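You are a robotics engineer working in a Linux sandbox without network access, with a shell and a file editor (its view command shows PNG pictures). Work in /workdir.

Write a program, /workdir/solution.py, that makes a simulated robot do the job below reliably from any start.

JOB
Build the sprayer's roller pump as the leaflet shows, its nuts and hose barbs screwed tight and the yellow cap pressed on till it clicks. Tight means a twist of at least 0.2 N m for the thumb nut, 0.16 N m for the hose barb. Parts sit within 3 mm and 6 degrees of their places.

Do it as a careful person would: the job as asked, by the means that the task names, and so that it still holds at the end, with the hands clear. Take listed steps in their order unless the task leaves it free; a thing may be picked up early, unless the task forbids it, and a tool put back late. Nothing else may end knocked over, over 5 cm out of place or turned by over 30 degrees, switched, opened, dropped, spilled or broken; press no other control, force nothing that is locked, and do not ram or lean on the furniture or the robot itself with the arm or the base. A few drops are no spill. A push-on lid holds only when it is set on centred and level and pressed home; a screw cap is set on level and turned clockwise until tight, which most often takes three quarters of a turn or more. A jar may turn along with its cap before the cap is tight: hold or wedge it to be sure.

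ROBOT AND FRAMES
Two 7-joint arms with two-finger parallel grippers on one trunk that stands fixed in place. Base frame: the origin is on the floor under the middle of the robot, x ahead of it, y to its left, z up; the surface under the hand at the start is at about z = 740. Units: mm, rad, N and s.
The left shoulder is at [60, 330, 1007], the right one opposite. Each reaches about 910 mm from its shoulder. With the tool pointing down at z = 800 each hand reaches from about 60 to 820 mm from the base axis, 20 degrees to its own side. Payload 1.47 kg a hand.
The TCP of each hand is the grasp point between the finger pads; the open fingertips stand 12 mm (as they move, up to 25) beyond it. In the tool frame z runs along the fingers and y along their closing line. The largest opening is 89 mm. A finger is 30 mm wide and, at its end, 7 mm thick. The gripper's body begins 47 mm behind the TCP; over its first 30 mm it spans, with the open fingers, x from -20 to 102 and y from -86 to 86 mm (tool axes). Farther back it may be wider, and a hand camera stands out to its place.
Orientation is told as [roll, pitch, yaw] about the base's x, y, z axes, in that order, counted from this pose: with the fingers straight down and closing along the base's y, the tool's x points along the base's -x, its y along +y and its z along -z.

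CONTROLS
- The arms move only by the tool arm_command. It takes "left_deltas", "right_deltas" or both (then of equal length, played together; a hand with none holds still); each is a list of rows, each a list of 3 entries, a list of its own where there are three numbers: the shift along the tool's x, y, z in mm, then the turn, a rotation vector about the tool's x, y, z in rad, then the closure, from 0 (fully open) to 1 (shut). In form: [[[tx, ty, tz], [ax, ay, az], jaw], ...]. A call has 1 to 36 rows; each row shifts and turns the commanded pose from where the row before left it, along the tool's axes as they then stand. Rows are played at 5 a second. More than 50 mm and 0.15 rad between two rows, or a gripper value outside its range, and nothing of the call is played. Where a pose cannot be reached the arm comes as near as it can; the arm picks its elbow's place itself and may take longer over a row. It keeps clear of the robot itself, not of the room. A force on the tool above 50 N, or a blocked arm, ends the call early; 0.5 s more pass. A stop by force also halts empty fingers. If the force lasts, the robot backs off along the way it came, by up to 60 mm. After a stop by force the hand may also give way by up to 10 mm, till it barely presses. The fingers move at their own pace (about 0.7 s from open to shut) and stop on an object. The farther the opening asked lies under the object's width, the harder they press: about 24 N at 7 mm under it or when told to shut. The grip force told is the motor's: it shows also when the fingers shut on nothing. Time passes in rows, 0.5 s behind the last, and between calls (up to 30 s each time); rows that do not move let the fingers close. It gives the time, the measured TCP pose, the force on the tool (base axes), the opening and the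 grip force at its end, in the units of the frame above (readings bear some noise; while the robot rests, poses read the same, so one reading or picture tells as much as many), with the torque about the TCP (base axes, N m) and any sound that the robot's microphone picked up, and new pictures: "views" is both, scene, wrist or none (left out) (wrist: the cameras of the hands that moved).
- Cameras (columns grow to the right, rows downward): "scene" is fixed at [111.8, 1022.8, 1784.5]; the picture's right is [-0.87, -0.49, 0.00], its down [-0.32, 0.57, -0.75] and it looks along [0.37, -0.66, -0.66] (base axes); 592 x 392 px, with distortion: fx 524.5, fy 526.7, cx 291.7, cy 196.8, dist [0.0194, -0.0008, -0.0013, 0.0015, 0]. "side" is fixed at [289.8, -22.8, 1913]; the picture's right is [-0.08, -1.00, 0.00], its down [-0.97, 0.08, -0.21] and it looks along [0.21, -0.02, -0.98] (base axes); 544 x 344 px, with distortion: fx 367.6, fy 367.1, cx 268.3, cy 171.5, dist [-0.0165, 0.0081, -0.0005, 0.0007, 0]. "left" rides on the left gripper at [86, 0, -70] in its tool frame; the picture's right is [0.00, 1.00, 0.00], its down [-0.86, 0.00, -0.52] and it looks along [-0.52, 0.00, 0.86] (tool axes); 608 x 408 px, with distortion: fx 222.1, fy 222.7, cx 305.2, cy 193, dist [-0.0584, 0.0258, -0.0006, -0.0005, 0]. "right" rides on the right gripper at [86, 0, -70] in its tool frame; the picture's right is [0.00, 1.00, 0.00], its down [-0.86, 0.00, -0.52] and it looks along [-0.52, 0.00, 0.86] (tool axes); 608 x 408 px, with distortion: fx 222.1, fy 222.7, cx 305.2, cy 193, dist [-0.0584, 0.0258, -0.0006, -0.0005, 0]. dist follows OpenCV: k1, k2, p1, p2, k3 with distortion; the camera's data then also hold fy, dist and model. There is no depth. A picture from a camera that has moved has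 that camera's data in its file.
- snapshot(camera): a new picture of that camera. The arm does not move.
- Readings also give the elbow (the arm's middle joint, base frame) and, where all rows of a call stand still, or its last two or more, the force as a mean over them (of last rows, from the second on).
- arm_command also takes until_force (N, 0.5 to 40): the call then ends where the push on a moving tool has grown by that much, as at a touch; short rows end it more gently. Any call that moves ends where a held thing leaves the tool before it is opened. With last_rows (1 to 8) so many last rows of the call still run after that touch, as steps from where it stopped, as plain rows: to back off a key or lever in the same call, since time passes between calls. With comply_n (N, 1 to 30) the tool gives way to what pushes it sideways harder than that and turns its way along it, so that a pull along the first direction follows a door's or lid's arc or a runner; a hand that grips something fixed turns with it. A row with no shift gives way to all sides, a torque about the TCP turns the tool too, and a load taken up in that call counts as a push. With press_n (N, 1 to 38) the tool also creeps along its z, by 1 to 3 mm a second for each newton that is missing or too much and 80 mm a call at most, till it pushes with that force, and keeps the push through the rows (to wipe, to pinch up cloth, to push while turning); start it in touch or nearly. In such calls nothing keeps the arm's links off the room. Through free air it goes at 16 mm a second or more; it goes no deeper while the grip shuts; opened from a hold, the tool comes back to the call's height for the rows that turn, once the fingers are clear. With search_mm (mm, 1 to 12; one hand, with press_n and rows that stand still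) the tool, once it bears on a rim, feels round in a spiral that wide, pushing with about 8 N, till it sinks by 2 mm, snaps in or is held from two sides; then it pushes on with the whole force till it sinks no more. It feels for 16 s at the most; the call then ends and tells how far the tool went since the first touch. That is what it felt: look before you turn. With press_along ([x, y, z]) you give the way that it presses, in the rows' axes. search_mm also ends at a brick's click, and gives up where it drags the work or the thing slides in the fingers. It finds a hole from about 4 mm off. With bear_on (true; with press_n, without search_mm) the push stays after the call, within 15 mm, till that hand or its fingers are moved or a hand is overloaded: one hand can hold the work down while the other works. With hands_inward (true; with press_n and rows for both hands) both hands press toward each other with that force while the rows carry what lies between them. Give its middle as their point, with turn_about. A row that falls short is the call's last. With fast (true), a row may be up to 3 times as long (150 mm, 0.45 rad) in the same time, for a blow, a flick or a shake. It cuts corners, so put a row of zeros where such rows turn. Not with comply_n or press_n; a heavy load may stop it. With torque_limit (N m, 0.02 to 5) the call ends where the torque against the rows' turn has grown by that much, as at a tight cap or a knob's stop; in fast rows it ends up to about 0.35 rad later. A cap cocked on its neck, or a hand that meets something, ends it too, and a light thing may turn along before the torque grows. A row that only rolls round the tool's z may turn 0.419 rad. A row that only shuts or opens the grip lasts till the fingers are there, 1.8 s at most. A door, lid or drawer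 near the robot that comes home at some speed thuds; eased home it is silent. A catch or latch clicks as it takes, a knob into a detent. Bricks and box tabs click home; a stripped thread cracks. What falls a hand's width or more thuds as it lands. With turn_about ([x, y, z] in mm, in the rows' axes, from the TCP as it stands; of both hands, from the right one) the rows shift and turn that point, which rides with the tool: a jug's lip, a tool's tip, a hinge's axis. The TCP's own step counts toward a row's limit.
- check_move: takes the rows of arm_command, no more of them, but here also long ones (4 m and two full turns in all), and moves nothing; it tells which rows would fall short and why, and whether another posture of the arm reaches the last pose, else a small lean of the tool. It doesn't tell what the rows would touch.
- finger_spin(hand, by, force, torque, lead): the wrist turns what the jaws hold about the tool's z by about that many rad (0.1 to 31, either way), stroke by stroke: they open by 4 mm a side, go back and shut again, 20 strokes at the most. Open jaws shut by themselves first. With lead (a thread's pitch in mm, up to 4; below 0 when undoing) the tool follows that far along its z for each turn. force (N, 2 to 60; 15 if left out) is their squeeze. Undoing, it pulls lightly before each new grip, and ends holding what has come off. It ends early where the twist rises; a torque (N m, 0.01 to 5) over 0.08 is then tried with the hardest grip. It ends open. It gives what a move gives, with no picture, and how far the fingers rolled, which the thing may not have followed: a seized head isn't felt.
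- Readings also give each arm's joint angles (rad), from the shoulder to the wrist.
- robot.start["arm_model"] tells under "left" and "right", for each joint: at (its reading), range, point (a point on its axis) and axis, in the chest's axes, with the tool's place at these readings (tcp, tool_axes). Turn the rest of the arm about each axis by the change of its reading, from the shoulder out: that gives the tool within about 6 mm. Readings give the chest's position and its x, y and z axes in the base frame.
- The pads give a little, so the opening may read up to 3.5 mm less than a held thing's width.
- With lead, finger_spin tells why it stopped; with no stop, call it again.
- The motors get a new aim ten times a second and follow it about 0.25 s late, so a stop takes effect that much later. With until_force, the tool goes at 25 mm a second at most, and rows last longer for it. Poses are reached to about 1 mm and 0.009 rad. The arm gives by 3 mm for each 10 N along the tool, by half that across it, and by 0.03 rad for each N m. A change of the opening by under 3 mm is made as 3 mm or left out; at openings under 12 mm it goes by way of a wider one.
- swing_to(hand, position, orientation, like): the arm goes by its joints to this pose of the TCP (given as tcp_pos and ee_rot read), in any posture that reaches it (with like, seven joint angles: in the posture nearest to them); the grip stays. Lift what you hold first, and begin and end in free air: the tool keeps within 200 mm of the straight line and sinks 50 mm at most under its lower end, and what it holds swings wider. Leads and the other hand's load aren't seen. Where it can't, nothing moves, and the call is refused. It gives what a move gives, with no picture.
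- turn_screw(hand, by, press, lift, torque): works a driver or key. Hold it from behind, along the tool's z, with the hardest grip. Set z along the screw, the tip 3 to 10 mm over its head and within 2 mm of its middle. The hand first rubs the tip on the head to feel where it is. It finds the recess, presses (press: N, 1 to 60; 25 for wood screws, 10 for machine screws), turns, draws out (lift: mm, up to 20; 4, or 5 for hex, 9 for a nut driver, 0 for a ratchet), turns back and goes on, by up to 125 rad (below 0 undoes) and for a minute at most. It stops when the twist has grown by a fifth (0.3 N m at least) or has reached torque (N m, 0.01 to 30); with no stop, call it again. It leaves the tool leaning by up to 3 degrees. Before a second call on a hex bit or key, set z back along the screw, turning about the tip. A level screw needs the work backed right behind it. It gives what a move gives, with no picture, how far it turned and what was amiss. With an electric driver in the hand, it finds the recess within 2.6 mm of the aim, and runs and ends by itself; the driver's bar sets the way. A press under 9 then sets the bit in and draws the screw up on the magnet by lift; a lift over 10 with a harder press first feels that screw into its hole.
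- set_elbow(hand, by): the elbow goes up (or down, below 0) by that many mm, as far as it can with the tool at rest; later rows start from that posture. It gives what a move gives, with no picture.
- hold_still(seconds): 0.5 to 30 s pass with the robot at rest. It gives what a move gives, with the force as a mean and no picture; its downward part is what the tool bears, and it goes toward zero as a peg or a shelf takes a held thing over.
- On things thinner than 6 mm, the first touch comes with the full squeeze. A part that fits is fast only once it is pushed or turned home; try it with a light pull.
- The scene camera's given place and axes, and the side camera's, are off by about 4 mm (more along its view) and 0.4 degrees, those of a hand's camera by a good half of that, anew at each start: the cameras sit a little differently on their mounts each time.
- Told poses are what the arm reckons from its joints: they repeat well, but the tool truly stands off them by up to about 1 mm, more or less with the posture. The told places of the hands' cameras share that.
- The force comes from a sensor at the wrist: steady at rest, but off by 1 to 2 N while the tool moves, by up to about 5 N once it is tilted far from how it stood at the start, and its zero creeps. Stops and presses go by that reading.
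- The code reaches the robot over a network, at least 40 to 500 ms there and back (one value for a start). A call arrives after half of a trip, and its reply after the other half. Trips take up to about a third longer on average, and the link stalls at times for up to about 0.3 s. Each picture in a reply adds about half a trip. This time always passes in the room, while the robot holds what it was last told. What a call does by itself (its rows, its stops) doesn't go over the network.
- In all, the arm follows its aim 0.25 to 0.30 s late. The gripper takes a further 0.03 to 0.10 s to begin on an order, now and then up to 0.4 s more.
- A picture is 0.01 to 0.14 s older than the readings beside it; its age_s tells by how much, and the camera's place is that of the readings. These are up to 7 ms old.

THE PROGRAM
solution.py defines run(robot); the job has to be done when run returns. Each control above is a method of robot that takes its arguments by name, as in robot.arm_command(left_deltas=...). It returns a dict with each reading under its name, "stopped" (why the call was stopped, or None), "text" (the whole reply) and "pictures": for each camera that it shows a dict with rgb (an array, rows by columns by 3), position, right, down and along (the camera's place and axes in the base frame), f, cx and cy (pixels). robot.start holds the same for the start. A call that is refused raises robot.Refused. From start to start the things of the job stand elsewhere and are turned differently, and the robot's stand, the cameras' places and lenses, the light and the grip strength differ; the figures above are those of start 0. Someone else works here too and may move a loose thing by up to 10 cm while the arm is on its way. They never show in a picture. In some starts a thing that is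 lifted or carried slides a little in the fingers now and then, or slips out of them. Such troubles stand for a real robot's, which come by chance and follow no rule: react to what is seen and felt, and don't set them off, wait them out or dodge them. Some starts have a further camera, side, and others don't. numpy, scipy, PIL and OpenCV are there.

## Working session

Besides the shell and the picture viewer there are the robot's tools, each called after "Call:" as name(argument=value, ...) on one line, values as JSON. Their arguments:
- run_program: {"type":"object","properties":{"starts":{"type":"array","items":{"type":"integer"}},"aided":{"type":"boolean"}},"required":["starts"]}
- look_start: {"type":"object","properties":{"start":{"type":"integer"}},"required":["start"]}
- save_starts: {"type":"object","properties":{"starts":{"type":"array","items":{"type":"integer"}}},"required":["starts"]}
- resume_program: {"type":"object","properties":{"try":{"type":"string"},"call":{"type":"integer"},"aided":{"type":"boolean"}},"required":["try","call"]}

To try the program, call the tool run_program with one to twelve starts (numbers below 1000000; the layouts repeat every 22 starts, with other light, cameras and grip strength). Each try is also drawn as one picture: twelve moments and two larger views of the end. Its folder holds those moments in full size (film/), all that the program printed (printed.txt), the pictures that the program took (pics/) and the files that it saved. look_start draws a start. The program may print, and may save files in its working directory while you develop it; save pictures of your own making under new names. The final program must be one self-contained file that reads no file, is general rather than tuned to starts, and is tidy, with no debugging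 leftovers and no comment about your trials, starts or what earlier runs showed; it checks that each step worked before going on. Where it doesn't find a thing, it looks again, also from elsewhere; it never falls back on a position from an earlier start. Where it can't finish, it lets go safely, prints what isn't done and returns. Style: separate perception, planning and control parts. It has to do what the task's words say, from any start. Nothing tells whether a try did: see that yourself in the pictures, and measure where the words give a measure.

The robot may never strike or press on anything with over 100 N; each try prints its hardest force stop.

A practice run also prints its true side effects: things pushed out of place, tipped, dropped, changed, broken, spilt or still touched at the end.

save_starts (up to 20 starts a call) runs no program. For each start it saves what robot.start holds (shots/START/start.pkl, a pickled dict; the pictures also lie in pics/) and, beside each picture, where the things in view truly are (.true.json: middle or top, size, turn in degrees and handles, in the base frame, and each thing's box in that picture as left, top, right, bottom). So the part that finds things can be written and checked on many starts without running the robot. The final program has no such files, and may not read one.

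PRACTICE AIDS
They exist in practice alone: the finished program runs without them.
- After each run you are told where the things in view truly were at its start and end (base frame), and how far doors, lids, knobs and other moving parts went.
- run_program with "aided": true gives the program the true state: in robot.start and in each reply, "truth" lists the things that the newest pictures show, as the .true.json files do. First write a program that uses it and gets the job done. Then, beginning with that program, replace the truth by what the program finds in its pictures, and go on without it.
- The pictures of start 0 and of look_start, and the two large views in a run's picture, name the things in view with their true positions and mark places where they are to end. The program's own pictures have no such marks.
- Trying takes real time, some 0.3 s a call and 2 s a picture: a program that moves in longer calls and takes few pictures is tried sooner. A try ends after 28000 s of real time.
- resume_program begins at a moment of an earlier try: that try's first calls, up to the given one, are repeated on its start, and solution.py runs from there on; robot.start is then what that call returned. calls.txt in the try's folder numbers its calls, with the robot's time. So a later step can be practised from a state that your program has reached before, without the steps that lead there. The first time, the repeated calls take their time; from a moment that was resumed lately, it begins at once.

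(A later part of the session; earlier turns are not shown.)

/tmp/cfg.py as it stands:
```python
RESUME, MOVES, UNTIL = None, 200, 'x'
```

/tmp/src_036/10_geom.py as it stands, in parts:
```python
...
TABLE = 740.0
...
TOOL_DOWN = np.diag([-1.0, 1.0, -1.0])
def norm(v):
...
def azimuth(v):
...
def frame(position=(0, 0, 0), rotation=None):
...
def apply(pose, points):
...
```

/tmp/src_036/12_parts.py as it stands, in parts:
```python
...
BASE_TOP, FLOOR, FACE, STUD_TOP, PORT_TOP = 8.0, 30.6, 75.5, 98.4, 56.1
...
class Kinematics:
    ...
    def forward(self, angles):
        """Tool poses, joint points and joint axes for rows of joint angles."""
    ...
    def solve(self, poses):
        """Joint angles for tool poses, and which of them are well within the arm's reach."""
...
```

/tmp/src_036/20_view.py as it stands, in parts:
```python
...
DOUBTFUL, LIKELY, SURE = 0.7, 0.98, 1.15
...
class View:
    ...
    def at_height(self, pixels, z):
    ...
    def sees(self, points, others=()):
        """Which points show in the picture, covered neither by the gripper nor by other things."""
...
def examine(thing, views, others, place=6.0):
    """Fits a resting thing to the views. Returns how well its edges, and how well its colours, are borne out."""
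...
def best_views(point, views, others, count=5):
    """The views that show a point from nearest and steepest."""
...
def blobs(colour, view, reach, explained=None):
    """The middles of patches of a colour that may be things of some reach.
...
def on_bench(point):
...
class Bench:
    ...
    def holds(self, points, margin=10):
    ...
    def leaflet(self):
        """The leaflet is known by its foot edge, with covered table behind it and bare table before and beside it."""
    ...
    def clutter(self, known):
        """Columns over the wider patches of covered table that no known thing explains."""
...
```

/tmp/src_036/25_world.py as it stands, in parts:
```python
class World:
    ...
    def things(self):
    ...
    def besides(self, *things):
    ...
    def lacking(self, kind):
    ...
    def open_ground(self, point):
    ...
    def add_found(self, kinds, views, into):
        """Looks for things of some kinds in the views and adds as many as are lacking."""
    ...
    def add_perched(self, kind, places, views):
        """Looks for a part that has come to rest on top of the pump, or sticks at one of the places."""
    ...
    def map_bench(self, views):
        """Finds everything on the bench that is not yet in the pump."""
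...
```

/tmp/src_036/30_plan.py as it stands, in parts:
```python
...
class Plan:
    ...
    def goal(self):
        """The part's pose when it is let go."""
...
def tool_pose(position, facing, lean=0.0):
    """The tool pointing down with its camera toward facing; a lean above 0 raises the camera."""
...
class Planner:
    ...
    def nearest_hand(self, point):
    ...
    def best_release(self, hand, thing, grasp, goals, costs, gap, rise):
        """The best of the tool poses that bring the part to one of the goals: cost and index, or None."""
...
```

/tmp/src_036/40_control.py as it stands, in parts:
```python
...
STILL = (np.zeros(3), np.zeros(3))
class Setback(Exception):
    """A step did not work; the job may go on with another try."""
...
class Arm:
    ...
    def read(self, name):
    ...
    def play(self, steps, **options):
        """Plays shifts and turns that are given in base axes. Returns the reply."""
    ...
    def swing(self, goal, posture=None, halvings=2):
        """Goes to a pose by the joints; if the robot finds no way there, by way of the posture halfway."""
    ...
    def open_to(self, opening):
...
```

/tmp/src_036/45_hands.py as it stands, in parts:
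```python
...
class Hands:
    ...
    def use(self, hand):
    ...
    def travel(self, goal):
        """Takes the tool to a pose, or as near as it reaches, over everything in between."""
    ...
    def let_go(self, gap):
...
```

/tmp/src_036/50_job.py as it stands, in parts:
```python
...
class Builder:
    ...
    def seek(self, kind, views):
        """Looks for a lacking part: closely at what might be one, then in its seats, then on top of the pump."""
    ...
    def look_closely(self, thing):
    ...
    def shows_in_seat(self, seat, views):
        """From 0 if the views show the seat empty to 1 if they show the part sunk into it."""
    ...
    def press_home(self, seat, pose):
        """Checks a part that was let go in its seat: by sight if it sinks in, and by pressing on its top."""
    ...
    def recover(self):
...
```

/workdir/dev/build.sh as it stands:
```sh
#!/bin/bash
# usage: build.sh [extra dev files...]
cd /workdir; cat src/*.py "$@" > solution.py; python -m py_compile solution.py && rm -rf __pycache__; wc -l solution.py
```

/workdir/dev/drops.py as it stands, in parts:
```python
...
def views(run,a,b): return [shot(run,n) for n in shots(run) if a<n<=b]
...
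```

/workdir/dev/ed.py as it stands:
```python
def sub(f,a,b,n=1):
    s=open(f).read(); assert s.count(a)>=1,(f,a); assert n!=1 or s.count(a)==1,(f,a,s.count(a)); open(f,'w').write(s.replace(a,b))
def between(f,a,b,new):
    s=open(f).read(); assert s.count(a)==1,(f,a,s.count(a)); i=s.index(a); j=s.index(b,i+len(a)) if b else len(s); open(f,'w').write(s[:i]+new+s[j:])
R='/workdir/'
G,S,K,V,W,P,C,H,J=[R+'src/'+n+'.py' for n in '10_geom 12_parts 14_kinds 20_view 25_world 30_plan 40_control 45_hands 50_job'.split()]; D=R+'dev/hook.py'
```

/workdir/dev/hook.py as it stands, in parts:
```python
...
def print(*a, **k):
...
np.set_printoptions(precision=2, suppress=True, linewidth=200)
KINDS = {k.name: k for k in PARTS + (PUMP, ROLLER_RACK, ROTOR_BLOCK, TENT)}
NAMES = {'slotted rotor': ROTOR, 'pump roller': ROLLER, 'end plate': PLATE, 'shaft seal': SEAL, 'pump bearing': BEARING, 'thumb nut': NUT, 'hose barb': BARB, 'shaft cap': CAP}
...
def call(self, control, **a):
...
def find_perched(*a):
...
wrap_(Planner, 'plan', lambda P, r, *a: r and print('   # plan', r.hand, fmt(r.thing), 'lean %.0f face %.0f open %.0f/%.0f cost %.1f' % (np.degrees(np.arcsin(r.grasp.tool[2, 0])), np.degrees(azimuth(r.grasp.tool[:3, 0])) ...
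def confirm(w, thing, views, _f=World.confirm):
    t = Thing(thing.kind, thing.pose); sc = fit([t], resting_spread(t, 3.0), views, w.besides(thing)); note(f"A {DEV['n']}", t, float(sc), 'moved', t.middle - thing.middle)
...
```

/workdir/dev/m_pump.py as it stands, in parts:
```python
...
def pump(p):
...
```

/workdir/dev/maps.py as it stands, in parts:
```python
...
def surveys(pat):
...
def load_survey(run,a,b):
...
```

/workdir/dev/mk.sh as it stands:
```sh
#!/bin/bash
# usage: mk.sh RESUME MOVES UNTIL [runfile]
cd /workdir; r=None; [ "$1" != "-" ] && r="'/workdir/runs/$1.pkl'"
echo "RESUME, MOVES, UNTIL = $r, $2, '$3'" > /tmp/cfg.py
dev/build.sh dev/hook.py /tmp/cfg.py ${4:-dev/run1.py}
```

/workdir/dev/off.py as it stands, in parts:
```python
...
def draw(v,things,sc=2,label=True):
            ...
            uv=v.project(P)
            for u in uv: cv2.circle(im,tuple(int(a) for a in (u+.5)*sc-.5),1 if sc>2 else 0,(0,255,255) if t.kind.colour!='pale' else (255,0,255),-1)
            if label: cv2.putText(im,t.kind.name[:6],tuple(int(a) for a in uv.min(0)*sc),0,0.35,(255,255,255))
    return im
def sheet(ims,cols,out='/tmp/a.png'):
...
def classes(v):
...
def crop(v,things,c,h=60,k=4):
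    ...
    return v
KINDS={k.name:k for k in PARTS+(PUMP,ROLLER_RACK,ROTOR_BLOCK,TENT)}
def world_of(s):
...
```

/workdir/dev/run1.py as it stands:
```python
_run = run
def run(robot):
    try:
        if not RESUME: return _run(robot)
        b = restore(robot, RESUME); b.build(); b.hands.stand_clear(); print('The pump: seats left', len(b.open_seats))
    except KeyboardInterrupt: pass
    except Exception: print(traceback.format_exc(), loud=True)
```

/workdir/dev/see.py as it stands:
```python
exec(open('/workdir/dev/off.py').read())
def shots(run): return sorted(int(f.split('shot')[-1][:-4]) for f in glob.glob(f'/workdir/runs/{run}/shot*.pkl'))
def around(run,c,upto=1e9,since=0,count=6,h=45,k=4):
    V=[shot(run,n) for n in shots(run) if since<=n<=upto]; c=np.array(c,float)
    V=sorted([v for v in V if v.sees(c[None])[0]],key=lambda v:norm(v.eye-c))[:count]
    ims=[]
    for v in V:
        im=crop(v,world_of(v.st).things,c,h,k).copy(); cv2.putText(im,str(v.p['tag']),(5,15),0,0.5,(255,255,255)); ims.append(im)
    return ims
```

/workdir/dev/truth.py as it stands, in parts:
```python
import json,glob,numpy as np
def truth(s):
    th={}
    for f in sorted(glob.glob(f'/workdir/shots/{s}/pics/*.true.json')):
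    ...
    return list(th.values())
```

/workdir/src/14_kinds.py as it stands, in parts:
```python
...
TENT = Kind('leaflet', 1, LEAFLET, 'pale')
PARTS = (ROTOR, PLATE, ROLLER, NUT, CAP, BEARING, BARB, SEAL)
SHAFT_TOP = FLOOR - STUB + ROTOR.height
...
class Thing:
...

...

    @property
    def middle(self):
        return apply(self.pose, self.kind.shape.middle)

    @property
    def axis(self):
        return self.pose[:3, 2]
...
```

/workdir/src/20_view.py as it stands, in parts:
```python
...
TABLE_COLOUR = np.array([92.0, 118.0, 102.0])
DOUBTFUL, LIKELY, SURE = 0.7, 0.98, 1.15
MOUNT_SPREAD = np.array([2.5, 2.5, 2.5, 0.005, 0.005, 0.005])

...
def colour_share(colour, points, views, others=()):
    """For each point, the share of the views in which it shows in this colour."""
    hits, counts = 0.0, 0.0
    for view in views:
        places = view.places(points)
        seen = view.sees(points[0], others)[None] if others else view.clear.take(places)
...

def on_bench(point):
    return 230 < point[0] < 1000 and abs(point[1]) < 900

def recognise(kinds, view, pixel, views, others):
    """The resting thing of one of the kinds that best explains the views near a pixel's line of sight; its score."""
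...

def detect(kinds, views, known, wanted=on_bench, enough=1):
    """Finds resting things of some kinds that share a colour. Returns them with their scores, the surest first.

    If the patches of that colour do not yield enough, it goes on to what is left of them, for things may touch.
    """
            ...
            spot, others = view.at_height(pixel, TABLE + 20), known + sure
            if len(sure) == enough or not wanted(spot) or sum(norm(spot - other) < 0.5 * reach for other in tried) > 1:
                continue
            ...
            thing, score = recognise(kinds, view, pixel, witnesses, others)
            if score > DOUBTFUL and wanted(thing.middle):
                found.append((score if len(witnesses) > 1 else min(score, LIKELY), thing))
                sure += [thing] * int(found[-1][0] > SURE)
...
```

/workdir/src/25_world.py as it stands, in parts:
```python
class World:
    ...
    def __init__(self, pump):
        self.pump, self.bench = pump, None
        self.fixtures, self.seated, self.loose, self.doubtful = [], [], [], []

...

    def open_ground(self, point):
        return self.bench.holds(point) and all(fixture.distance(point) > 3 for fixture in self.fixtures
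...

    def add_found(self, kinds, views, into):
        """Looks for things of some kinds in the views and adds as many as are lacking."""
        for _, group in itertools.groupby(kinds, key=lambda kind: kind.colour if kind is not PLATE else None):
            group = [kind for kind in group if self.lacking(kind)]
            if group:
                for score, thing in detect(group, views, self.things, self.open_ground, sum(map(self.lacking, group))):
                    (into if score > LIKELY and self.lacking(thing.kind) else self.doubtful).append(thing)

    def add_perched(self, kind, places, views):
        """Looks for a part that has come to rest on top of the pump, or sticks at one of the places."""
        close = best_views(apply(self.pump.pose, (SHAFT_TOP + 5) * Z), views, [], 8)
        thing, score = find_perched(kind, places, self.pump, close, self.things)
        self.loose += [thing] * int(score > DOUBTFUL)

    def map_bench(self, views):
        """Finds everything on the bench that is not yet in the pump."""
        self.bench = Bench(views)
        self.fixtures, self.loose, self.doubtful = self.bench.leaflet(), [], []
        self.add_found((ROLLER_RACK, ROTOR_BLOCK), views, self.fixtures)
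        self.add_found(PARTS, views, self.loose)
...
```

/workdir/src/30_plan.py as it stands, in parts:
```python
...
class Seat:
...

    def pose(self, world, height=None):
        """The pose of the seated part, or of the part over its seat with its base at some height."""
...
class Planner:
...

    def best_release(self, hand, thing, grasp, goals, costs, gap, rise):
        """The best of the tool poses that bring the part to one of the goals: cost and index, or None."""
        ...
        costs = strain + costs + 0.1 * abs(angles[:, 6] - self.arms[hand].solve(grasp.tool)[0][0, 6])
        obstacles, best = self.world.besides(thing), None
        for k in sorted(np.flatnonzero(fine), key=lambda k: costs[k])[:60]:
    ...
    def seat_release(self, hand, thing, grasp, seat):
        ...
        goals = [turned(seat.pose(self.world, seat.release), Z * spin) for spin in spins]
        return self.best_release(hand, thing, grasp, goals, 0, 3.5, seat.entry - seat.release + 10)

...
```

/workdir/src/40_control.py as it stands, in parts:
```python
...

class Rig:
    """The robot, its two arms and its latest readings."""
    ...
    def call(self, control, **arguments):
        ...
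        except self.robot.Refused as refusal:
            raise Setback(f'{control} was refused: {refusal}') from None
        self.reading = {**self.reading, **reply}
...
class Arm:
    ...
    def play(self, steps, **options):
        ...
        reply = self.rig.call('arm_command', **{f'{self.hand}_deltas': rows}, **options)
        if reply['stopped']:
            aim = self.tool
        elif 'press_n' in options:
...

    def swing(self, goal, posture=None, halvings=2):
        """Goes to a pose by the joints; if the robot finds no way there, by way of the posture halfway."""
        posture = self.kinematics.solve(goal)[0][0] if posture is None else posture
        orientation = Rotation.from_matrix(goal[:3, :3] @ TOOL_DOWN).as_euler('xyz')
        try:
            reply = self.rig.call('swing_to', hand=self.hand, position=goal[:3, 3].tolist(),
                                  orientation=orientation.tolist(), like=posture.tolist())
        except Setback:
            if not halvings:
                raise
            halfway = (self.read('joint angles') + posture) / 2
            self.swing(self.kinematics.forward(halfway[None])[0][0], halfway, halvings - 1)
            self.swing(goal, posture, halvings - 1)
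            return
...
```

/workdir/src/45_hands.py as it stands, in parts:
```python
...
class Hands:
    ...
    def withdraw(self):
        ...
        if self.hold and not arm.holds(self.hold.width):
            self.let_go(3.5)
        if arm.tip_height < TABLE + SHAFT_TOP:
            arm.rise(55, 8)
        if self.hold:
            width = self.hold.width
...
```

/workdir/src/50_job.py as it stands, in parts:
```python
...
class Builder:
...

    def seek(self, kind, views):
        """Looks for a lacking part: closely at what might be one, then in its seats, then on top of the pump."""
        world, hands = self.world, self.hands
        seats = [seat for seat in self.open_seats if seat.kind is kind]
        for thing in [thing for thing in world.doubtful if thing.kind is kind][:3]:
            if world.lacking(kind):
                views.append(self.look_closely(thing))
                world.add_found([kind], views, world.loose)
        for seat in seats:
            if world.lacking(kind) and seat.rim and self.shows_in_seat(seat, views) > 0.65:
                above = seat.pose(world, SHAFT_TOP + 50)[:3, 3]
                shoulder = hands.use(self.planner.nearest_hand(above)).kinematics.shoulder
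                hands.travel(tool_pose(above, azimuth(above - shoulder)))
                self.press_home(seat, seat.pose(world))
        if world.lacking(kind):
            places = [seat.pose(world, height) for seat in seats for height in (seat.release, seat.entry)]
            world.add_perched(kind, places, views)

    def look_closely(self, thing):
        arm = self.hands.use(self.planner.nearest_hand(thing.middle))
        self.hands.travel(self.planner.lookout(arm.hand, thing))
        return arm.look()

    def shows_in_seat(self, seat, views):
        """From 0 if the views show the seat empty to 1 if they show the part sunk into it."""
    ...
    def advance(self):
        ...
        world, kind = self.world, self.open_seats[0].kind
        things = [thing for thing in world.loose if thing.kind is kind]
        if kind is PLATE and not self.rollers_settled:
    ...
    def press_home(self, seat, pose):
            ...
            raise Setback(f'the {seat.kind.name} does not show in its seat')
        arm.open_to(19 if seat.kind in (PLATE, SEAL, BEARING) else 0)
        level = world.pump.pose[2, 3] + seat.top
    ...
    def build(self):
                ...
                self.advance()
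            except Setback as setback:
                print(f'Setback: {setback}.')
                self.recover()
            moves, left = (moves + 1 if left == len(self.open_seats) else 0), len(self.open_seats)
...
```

```bash
cd /workdir; grep -h REFUSED runs/*/log.txt | cut -c1-260 | head -5; python - <<'E'
exec(open('/workdir/dev/ed.py').read())
between(C,"    def swing(self, goal","        if reply['stopped']:\n            self.play([STILL] * 2)",'''    def swing(self, goal, posture=None, halvings=2):
        """Goes to a pose by the joints. A wide arc goes by halves, or the robot might choose a way of its own."""
        posture = self.kinematics.solve(goal)[0][0] if posture is None else posture
        halfway = (self.read('joint angles') + posture) / 2
        middle = self.kinematics.forward(halfway[None])[0][0]
        if halvings and norm((middle - (self.tool + goal) / 2)[:3, 3]) > 100:
            self.swing(middle, halfway, halvings - 1)
            self.swing(goal, posture, halvings - 1)
            return
        orientation = Rotation.from_matrix(goal[:3, :3] @ TOOL_DOWN).as_euler('xyz')
        reply = self.rig.call('swing_to', hand=self.hand, position=goal[:3, 3].tolist(),
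                              orientation=orientation.tolist(), like=posture.tolist())
''')
# trust of finds
between(V,"def on_bench(point):","def recognise",'''def anywhere(point):
    return 230 < point[0] < 1000 and abs(point[1]) < 900


''')
sub(V,"known, wanted=on_bench, enough=1):","known, trust=anywhere, enough=1):")
sub(V,"""    If the patches of that colour do not yield enough,""","""    trust tells for a point how much a find there counts, from 0 to 1.
    If the patches of that colour do not yield enough,""")
sub(V,"or not wanted(spot) or","or not trust(spot) or")
sub(V,"""            if score > DOUBTFUL and wanted(thing.middle):
""","""            score *= trust(thing.middle) if thing else 0
            if score > DOUBTFUL:
""")
between(W,"    def open_ground(self","    def add_found",'''    def trust(self, point):
        """How much a find at a point counts: nothing off the table or in the leaflet, less amid unknown things."""
        if not self.bench.holds(point) or any(other.distance(point) < 3 for other in self.fixtures if other.kind is TENT):
            return 0.0
        return 0.8 if any(patch.distance(point) < 20 for patch in self.clutter) else 1.0

''')
sub(W,"self.things, self.open_ground,","self.things, self.trust,")
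sub(W,"        self.fixtures, self.seated, self.loose, self.doubtful = [], [], [], []","        self.fixtures, self.clutter, self.seated, self.loose, self.doubtful = [], [], [], [], []")
sub(W,"kind.colour if kind is not PLATE else None","kind.colour")
between(W,"        self.fixtures, self.loose, self.doubtful = self.bench.leaflet()","    def confirm",'''        self.fixtures, self.clutter, self.loose, self.doubtful = self.bench.leaflet(), [], [], []
        self.add_found((ROLLER_RACK, ROTOR_BLOCK), views, self.fixtures)
        self.add_found(LARGE_PARTS, views, self.loose)
        self.clutter = self.bench.clutter(self.things)
        self.add_found(SMALL_PARTS, views, self.loose)
        self.fixtures += self.bench.clutter(self.things)

''')
sub(K,"PARTS = (ROTOR, PLATE, ROLLER, NUT, CAP, BEARING, BARB, SEAL)","LARGE_PARTS, SMALL_PARTS = (ROTOR, PLATE), (ROLLER, NUT, CAP, BEARING, BARB, SEAL)")
between(W,"    def add_perched(self","    def map_bench",'''    def add_perched(self, kind, places, views):
        """Looks for a part that has come to rest on top of the pump or sticks at one of the places. Returns success."""
        close = best_views(apply(self.pump.pose, (SHAFT_TOP + 5) * Z), views, [], 8)
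        thing, score = find_perched(kind, places, self.pump, close, self.things)
        self.loose += [thing] * int(score > PERCHED)
        return score > PERCHED

    def perched(self, kind):
        return [thing for thing in self.loose if thing.kind is kind and thing.middle[2] > TABLE + FACE - 15]

''')
sub(V,"DOUBTFUL, LIKELY, SURE = 0.7, 0.98, 1.15","DOUBTFUL, PERCHED, LIKELY, SURE = 0.7, 0.75, 0.98, 1.15")
between(J,"    def seek(self","    def look_closely",'''    def seek(self, kind, views):
        """Looks for a lacking part: on top of the pump, then in its seats, then closely at what might be one."""
        world = self.world
        seats = [seat for seat in self.open_seats if seat.kind is kind]
        places = [seat.pose(world, height) for seat in seats for height in (seat.release, seat.entry)]
        while world.lacking(kind) and world.add_perched(kind, places, views):
            pass
        for seat in [] if world.perched(kind) else seats:
            if world.lacking(kind) and seat.rim and self.shows_in_seat(seat, views) > 0.75:
                self.adopt(seat)
        for thing in [thing for thing in world.doubtful if thing.kind is kind][:3]:
            if world.lacking(kind):
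                views.append(self.look_closely(thing))
                world.add_found([kind], views, world.loose)

    def adopt(self, seat):
        """Presses a part home that has fallen into its seat."""
        above = seat.pose(self.world, SHAFT_TOP + 50)[:3, 3]
        arm = self.hands.use(self.planner.nearest_hand(above))
        self.hands.travel(tool_pose(above, azimuth(above - arm.kinematics.shoulder)))
        arm.open_to(seat.press_opening)
        self.press_home(seat, seat.pose(self.world))

''')
sub(J,"arm.open_to(19 if seat.kind in (PLATE, SEAL, BEARING) else 0)","arm.open_to(seat.press_opening)")
sub(P,"    def pose(self, world, height=None):",'''    @property
    def press_opening(self):
        """The opening with which the fingers press on the part: astride the shaft where that comes through it."""
        return 19 if self.kind in (PLATE, SEAL, BEARING) else 0

    def pose(self, world, height=None):''')
sub(J,"things = [thing for thing in world.loose if thing.kind is kind]","things = world.perched(kind) or [thing for thing in world.loose if thing.kind is kind]")
# serves ignores loose parts on the pump
sub(P,"    def best_release(self, hand, thing, grasp, goals, costs, gap, rise):","    def best_release(self, hand, thing, grasp, goals, costs, gap, rise, gone=()):")
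sub(P,"obstacles, best = self.world.besides(thing), None","obstacles, best = self.world.besides(thing, *gone), None")
sub(P,"return self.best_release(hand, thing, grasp, goals, 0, 3.5, seat.entry - seat.release + 10)","rise = seat.entry - seat.release + 10\n        return self.best_release(hand, thing, grasp, goals, 0, 3.5, rise, self.world.perched(seat.kind))")
sub(H,'''            self.let_go(3.5)
        if arm.tip_height''','''            self.let_go(3.5)
        if not self.hold and arm.width > arm.opening + 4:
            arm.open_to(arm.width + 7)
        if arm.tip_height''')
E
grep -n "PARTS" dev/*.py src/*.py | grep -v "_PARTS" | cut -c1-100; sed -i 's/^KINDS = {k.name/PARTS = LARGE_PARTS + SMALL_PARTS\nKINDS = {k.name/' dev/hook.py; sed -i 's/^KINDS={k.name/PARTS=LARGE_PARTS+SMALL_PARTS\nKINDS={k.name/' dev/off.py
```

```text
14 REFUSED swing_to was refused: it found no way there; nothing moved {'hand': 'right', 'position': [606.0555038618411, 203.01839468102517, 895.2184143969882], 'orientation': [0.0, 0.0, 1.5586924017478627], 'like': [0.7735759030706398, 1.0913725192810415, 0.0,
725 REFUSED swing_to was refused: it found no way there; nothing moved {'hand': 'left', 'position': [405.7086353810914, -247.78484749535113, 843.7684597412932], 'orientation': [-4.440892098500626e-16, 1.1237933376255773, -2.7580378269951917], 'like': [1.351697
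687 REFUSED swing_to was refused: it found no way there; nothing moved {'hand': 'right', 'position': [674.786491422498, -224.84609544509954, 908.4910384509146], 'orientation': [1.1102230246251565e-16, 1.0910983526821032, -1.3341354294482848], 'like': [-0.17030
22 REFUSED swing_to was refused: it found no way there; nothing moved {'hand': 'right', 'position': [330.0, -480.0, 1020.0], 'orientation': [0.0, 0.0, -2.0707963267948966], 'like': [-0.506549474765347, -0.5849801519399324, 0.0, 2.416626875623867, -4.6702308849
826 REFUSED swing_to was refused: it found no way there; nothing moved {'hand': 'left', 'position': [382.85747300611695, -81.71038468202283, 830.4432255927229], 'orientation': [-8.881784197001252e-16, 1.1399822740986547, -1.9747237721585904], 'like': [1.233289
dev/hook.py:8:KINDS = {k.name: k for k in PARTS + (PUMP, ROLLER_RACK, ROTOR_BLOCK, TENT)}
dev/hook.py:64:wrap_(World, 'map_bench', lambda w, r, v: print('   # map', [fmt(t) for t in w.things
dev/maps.py:37:    return ' '.join(map(str,[key[0][1:],key[1],'%.0fs e%.1f'%(dt,np.mean(errs or [0])
dev/off.py:53:KINDS={k.name:k for k in PARTS+(PUMP,ROLLER_RACK,ROTOR_BLOCK,TENT)}
dev/surv.py:42:    print(s,'%.0fs'%dt,{k.name:w.lacking(k) for k in PARTS if w.lacking(k)},'low:',[f
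dev/t_map.py:6:    lack={k.name:w.lacking(k) for k in PARTS if w.lacking(k)}
```

```bash
cd /workdir; python - <<'E'
exec(open('/workdir/dev/ed.py').read())
between(C,"    def swing(self, goal","        if reply['stopped']:\n            self.play([STILL] * 2)",'''    def swing(self, goal, posture=None, halvings=2):
        """Goes to a pose by the joints.

        It goes by halves if the robot finds no way, and on a wide arc, where the robot might choose a way of its own.
        """
        posture = self.kinematics.solve(goal)[0][0] if posture is None else posture
        halfway = (self.read('joint angles') + posture) / 2
        middle = self.kinematics.forward(halfway[None])[0][0]
        if not halvings or norm((middle - (self.tool + goal) / 2)[:3, 3]) < 100:
            try:
                return self.swing_directly(goal, posture)
            except Refusal:
                if not halvings:
                    raise
        self.swing(middle, halfway, halvings - 1)
        return self.swing(goal, posture, halvings - 1)

    def swing_directly(self, goal, posture):
        orientation = Rotation.from_matrix(goal[:3, :3] @ TOOL_DOWN).as_euler('xyz')
        reply = self.rig.call('swing_to', hand=self.hand, position=goal[:3, 3].tolist(),
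                              orientation=orientation.tolist(), like=posture.tolist())
''')
sub(C,'''class Rig:''','''class Refusal(Setback):
    """The robot did not take a call, and nothing has moved."""


class Rig:''')
sub(C,"raise Setback(f'{control} was refused","raise Refusal(f'{control} was refused")
E
OMP_NUM_THREADS=1 python - <<'E'
__name__='x'
exec(open('/workdir/dev/maps.py').read())
for p in ('028*','033*','036*'): print(p,len(surveys(p)))
E
OMP_NUM_THREADS=1 nohup python dev/maps.py "028*,033*" > /tmp/maps1.txt 2>&1 &
sleep 560; cut -c1-250 /tmp/maps1.txt
```

```text
028* 43
033* 42
036* 115
28_start35 0 18s e0.9    
28_start36 0 17s e0.8    
28_start36 307 11s e1.1    
28_start37 0 15s e0.7   ('unused', ['hose b[0.94](563.9,-105.3,764.4 tilt 97)']) 
28_start37 240 16s e0.8    
28_start37 312 13s e0.9    
28_start37 380 12s e0.8    
28_start37 539 14s e0.8    
28_start37 613 10s e0.8    
28_start37 1156 2s e0.0    
28_start38 0 81s e0.9 {'seal': 1}   ['seal true [725. 176. 744.] 0 got None']
28_start38 123 37s e0.9   ('unused', ['roller[0.94](962.3,681.7,749.5 tilt 90)']) 
28_start38 266 32s e0.8    
28_start38 325 34s e0.6    
28_start38 384 31s e0.8    
28_start38 435 29s e0.6    
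28_start38 489 30s e0.7    
28_start38 547 49s e1.0   ('unused', ['roller[0.98](955.3,679.7,749.5 tilt 90)']) 
28_start38 596 26s e0.6    
28_start39 0 21s e0.6    
28_start39 197 17s e0.7    
28_start40 0 56s e1.9  ['roller[1.13](446.0,12.0,740.1)']  ['roller true [ 466. -107.  762.] 0 got roller(464.5,-104.0,740.3)', 'roller true [ 669. -452.  762.] 0 got roller(665.6,-449.3,740.4)', 'roller true [ 459. -194.  762.] 0 got roller(457.0,-1
28_start40 155 46s e1.8  ['roller[1.14](490.3,-32.2,740.2)'] ('unused', ['roller[0.90](566.6,-87.7,757.5 tilt 90)']) ['thumb nut true [ 376. -217.  751.] 0 got thumb (376.3,-212.7,741.2)']
28_start40 226 39s e1.6  ['roller[1.05](389.8,37.4,740.2)']  ['thumb nut true [ 376. -217.  751.] 0 got thumb (373.2,-215.2,740.6)']
28_start40 340 35s e1.2    
28_start40 428 47s e1.7  ['roller[1.14](356.1,41.9,740.6)']  ['thumb nut true [ 376. -217.  751.] 0 got thumb (375.8,-213.2,741.5)']
28_start40 502 26s e1.7    ['thumb nut true [743. -98. 751.] 0 got thumb (739.4,-98.2,739.7)']
28_start40 857 14s e1.3    
28_start40 1037 10s e0.0    
28_start40 1097 6s e0.0    
28_start40 1241 4s e0.0    
28_start40 1302 11s e0.0    
28_start41 0 25s e0.9    
28_start41 173 15s e0.8    
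28_start41 659 9s e0.0    
28_start42 0 20s e0.7    
28_start42 594 11s e0.7    
28_start42 815 4s e0.0    
28_start43 0 19s e0.9    
28_start44 0 14s e0.8    
28_start44 97 16s e0.9    
28_start44 319 20s e0.9    
28_start44 494 14s e0.7    
33_start107 0 16s e1.4    
33_start122 0 24s e1.2    
33_start122 402 17s e1.1    
```

```bash
sleep 420; tail -n +47 /tmp/maps1.txt | cut -c1-230; pgrep -f maps.py | wc -l
```

```text
33_start122 533 11s e1.1    
33_start146 0 14s e0.8    
33_start146 647 6s e0.0    
33_start146 765 3s e0.0    
33_start148 0 56s e1.5 {'seal': 1}   ['seal true [725. 176. 744.] 0 got None']
33_start148 73 19s e1.1    
33_start148 701 8s e0.0    
33_start205 0 16s e0.9    
33_start205 505 10s e1.0    
33_start205 767 7s e0.0    
33_start205 820 44s e0.0 {'hose barb': 1}  ('unused', ['hose b[0.96](926.7,-313.9,756.5 tilt 98)']) 
33_start205 873 34s e0.0 {'hose barb': 1}  ('unused', ['hose b[0.98](929.1,-314.5,756.7 tilt 98)']) 
33_start205 923 13s e0.0    
33_start205 973 37s e0.0 {'hose barb': 1}  ('unused', ['hose b[0.98](931.0,-313.3,756.4 tilt 97)']) 
33_start205 1027 36s e0.0 {'hose barb': 1}  ('unused', ['hose b[0.98](930.6,-314.0,756.8 tilt 98)']) 
33_start205 1075 37s e0.0 {'hose barb': 1}  ('unused', ['hose b[0.98](932.2,-314.4,756.3 tilt 97)']) 
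33_start205 1125 38s e0.0 {'hose barb': 1}  ('unused', ['hose b[0.98](931.0,-313.1,756.4 tilt 97)']) 
33_start205 1175 36s e0.0 {'hose barb': 1}  ('unused', ['hose b[0.98](930.7,-313.9,756.8 tilt 98)']) 
33_start205 1225 41s e0.0 {'hose barb': 1}  ('unused', ['hose b[0.98](931.9,-313.6,756.4 tilt 97)']) 
33_start205 1276 36s e0.0 {'hose barb': 1}  ('unused', ['hose b[0.94](927.0,-313.4,756.3 tilt 98)']) 
33_start205 1327 35s e0.0 {'hose barb': 1}  ('unused', ['hose b[0.98](931.2,-313.4,756.7 tilt 98)']) 
33_start206 0 18s e1.0    
33_start206 634 7s e0.8    
33_start206 746 6s e0.0    
33_start206 800 6s e0.0    
33_start206 929 5s e0.0    
33_start206 982 5s e0.0    
33_start206 1034 7s e0.0    
33_start206 1087 5s e0.0    
33_start207 0 17s e1.2    
33_start208 0 73s e1.2 {'seal': 1}  ('unused', ['roller[0.93](531.0,117.0,757.3 tilt 90)', 'seal[0.98](889.9,259.5,740.0)']) ['seal true [891. 258. 744.] 0 got None']
33_start208 67 26s e0.8    
33_start208 671 10s e1.4    
33_start208 888 3s e0.0    
33_start209 0 28s e0.7    
33_start210 0 33s e0.9  ['end pl[1.10](712.3,578.8,740.4 y-20.3)']  
33_start210 67 22s e0.9    
3
```

```bash
sleep 45; tail -n 3 /tmp/maps1.txt | cut -c1-200; cd /workdir; cat > /tmp/s.py <<'E'
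__name__='x'
exec(open('/workdir/dev/maps.py').read())
key=[k for k in surveys('033_start148') if k[1]==0][0]
V,w,T=load_survey(*key); w.map_bench(V); c=np.array([725,176,744.])
print([fmt(t) for t in w.things if norm(t.middle-c)<200], w.trust(c))
th=Thing(SEAL,frame(c-4*Z)); B=best_views(c+16*Z,V,w.things); print(len(B),[v.p['tag'] for v in B]); print(examine(th,B,w.things),fmt(th))
S=sorted([v for v in V if v.sees(c[None])[0]],key=lambda v:norm(v.eye-c))[:6]
for v in S: print(v.p['tag'],[v.at_height(p,760).round() for p in blobs('dark',v,SEAL.shape.reach) if norm(v.at_height(p,760)-c)<60],[v.at_height(p,760).round() for p in blobs('dark',v,SEAL.shape.reach,[t for t in w.things if t.kind.colour=='dark']) if norm(v.at_height(p,760)-c)<60])
ims=[crop(v,w.things,c,50,2) for v in S]
for v in S: v.rgb=classes(v)
sheet(ims+[crop(v,[],c,50,2) for v in S],len(S))
E
OMP_NUM_THREADS=1 timeout 500 python /tmp/s.py; sed -n '/^def blobs/,/^def levels_under/p' src/20_view.py
```

```text
33_start210 67 22s e0.9    
33_start210 135 29s e1.1  ['end pl[1.11](712.8,578.8,741.3 y-20.4)']  
33_start210 202 28s e1.0    
['pump b(599.2,100.4,740.0 y0.1)', 'rotor(714.6,203.5,739.9 y4.5)', 'roller(722.7,-16.0,740.0)', 'roller(710.5,34.6,740.1)', 'cap(696.5,298.9,739.9)', 'hose b(684.2,87.7,756.2 tilt 97)'] 1.0
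0 []
def blobs(colour, view, reach, explained=None):
    """The middles of patches of a colour that may be things of some reach.

    With a list of things that explain some of the picture, these are left out and long patches are halved.
    """
    mask = view.mask(colour).astype(np.uint8)
    for thing in explained or []:
        cv2.fillConvexPoly(mask, view.silhouette(thing.corners), 0)
    mask = cv2.morphologyEx(mask, cv2.MORPH_OPEN, np.ones((2 if explained is None else 4,) * 2, np.uint8))
    if colour == 'red':
        mask = cv2.morphologyEx(mask, cv2.MORPH_CLOSE, np.ones((31, 31), np.uint8))
    _, labels, stats, middles = cv2.connectedComponentsWithStats(mask)
    for label in 1 + np.flatnonzero(stats[1:, cv2.CC_STAT_AREA] > 15):
        a, b, c = view.at_height(middles[label] + np.array([[0, 0], [1, 0], [0, 1]]), TABLE + 15)
        size = stats[label, cv2.CC_STAT_AREA] * norm(np.cross(b - a, c - a)) / reach ** 2
        if explained is not None and 2 < size < 8:
            pixels = np.argwhere(labels == label)[:, ::-1]
            along = (pixels - middles[label]) @ np.linalg.eigh(np.cov(pixels.T))[1][:, 1]
            yield from (pixels[side * along > 0].mean(axis=0) for side in (-1, 1))
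        elif 0.15 < size < 4:
            yield middles[label]


def levels_under(point, fixtures):Traceback (most recent call last):
  File "/tmp/s.py", line 6, in <module>
    th=Thing(SEAL,frame(c-4*Z)); B=best_views(c+16*Z,V,w.things); print(len(B),[v.p['tag'] for v in B]); print(examine(th,B,w.things),fmt(th))
                                                                                                               ~~~~~~~^^^^^^^^^^^^^^^
  File "/workdir/src/20_view.py", line 259, in examine
    return edges - 0.4 * wrong_ends(thing, views), likeness(thing.kind.spots, thing.pose[None], views, tall)[0]
                                                   ~~~~~~~~^^^^^^^^^^^^^^^^^^^^^^^^^^^^^^^^^^^^^^^^^^^^^^^^^
  File "/workdir/src/20_view.py", line 238, in likeness
    score = score - abs(weight) * (1 - share if weight > 0 else share ** 3).mean(axis=1)
                                  ^^^^^^^^^^^^^^^^^^^^^^^^^^^^^^^^^^^^^^^^^^^^^^
AttributeError: 'float' object has no attribute 'mean'
```

View /tmp/a.png

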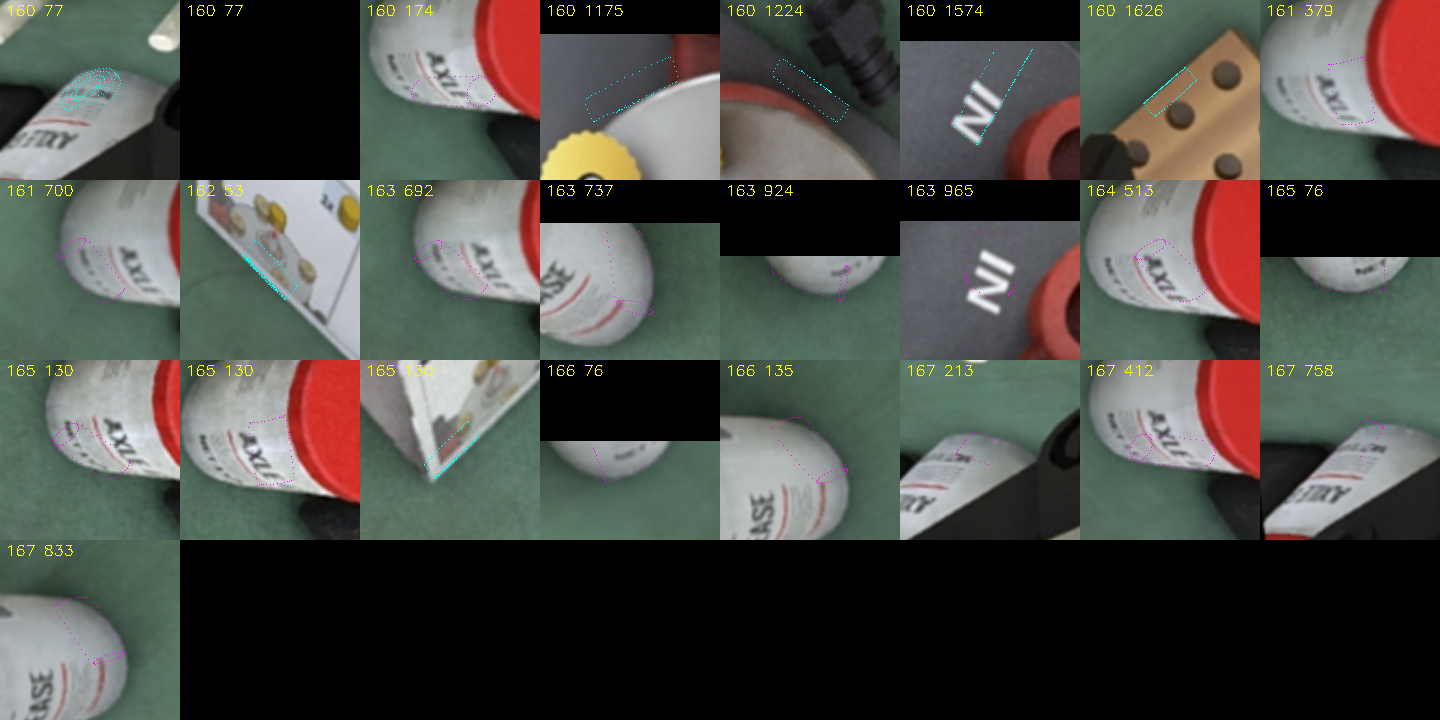

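```bash
cd /workdir; python - <<'E'
exec(open('/workdir/dev/ed.py').read())
sub(V,"    hits, counts = 0.0, 0.0\n    for view in views:\n        places","    hits, counts = np.zeros((2, *points.shape[:-1]))\n    for view in views:\n        places")
sub(J,"            except Setback as setback:\n                print(f'Setback: {setback}.')\n                self.recover()","            except (Setback, *FAILED_FITS) as setback:\n                print(f'Setback: {setback}.')\n                self.recover()")
sub(V,"MOUNT_SPREAD =","FAILED_FITS = (ValueError, cv2.error)  # raised where pictures show too little to work on\nMOUNT_SPREAD =")
E
dev/mk.sh - 200 x; cp -r src /tmp/src_040
```

```text
2385 solution.py
```

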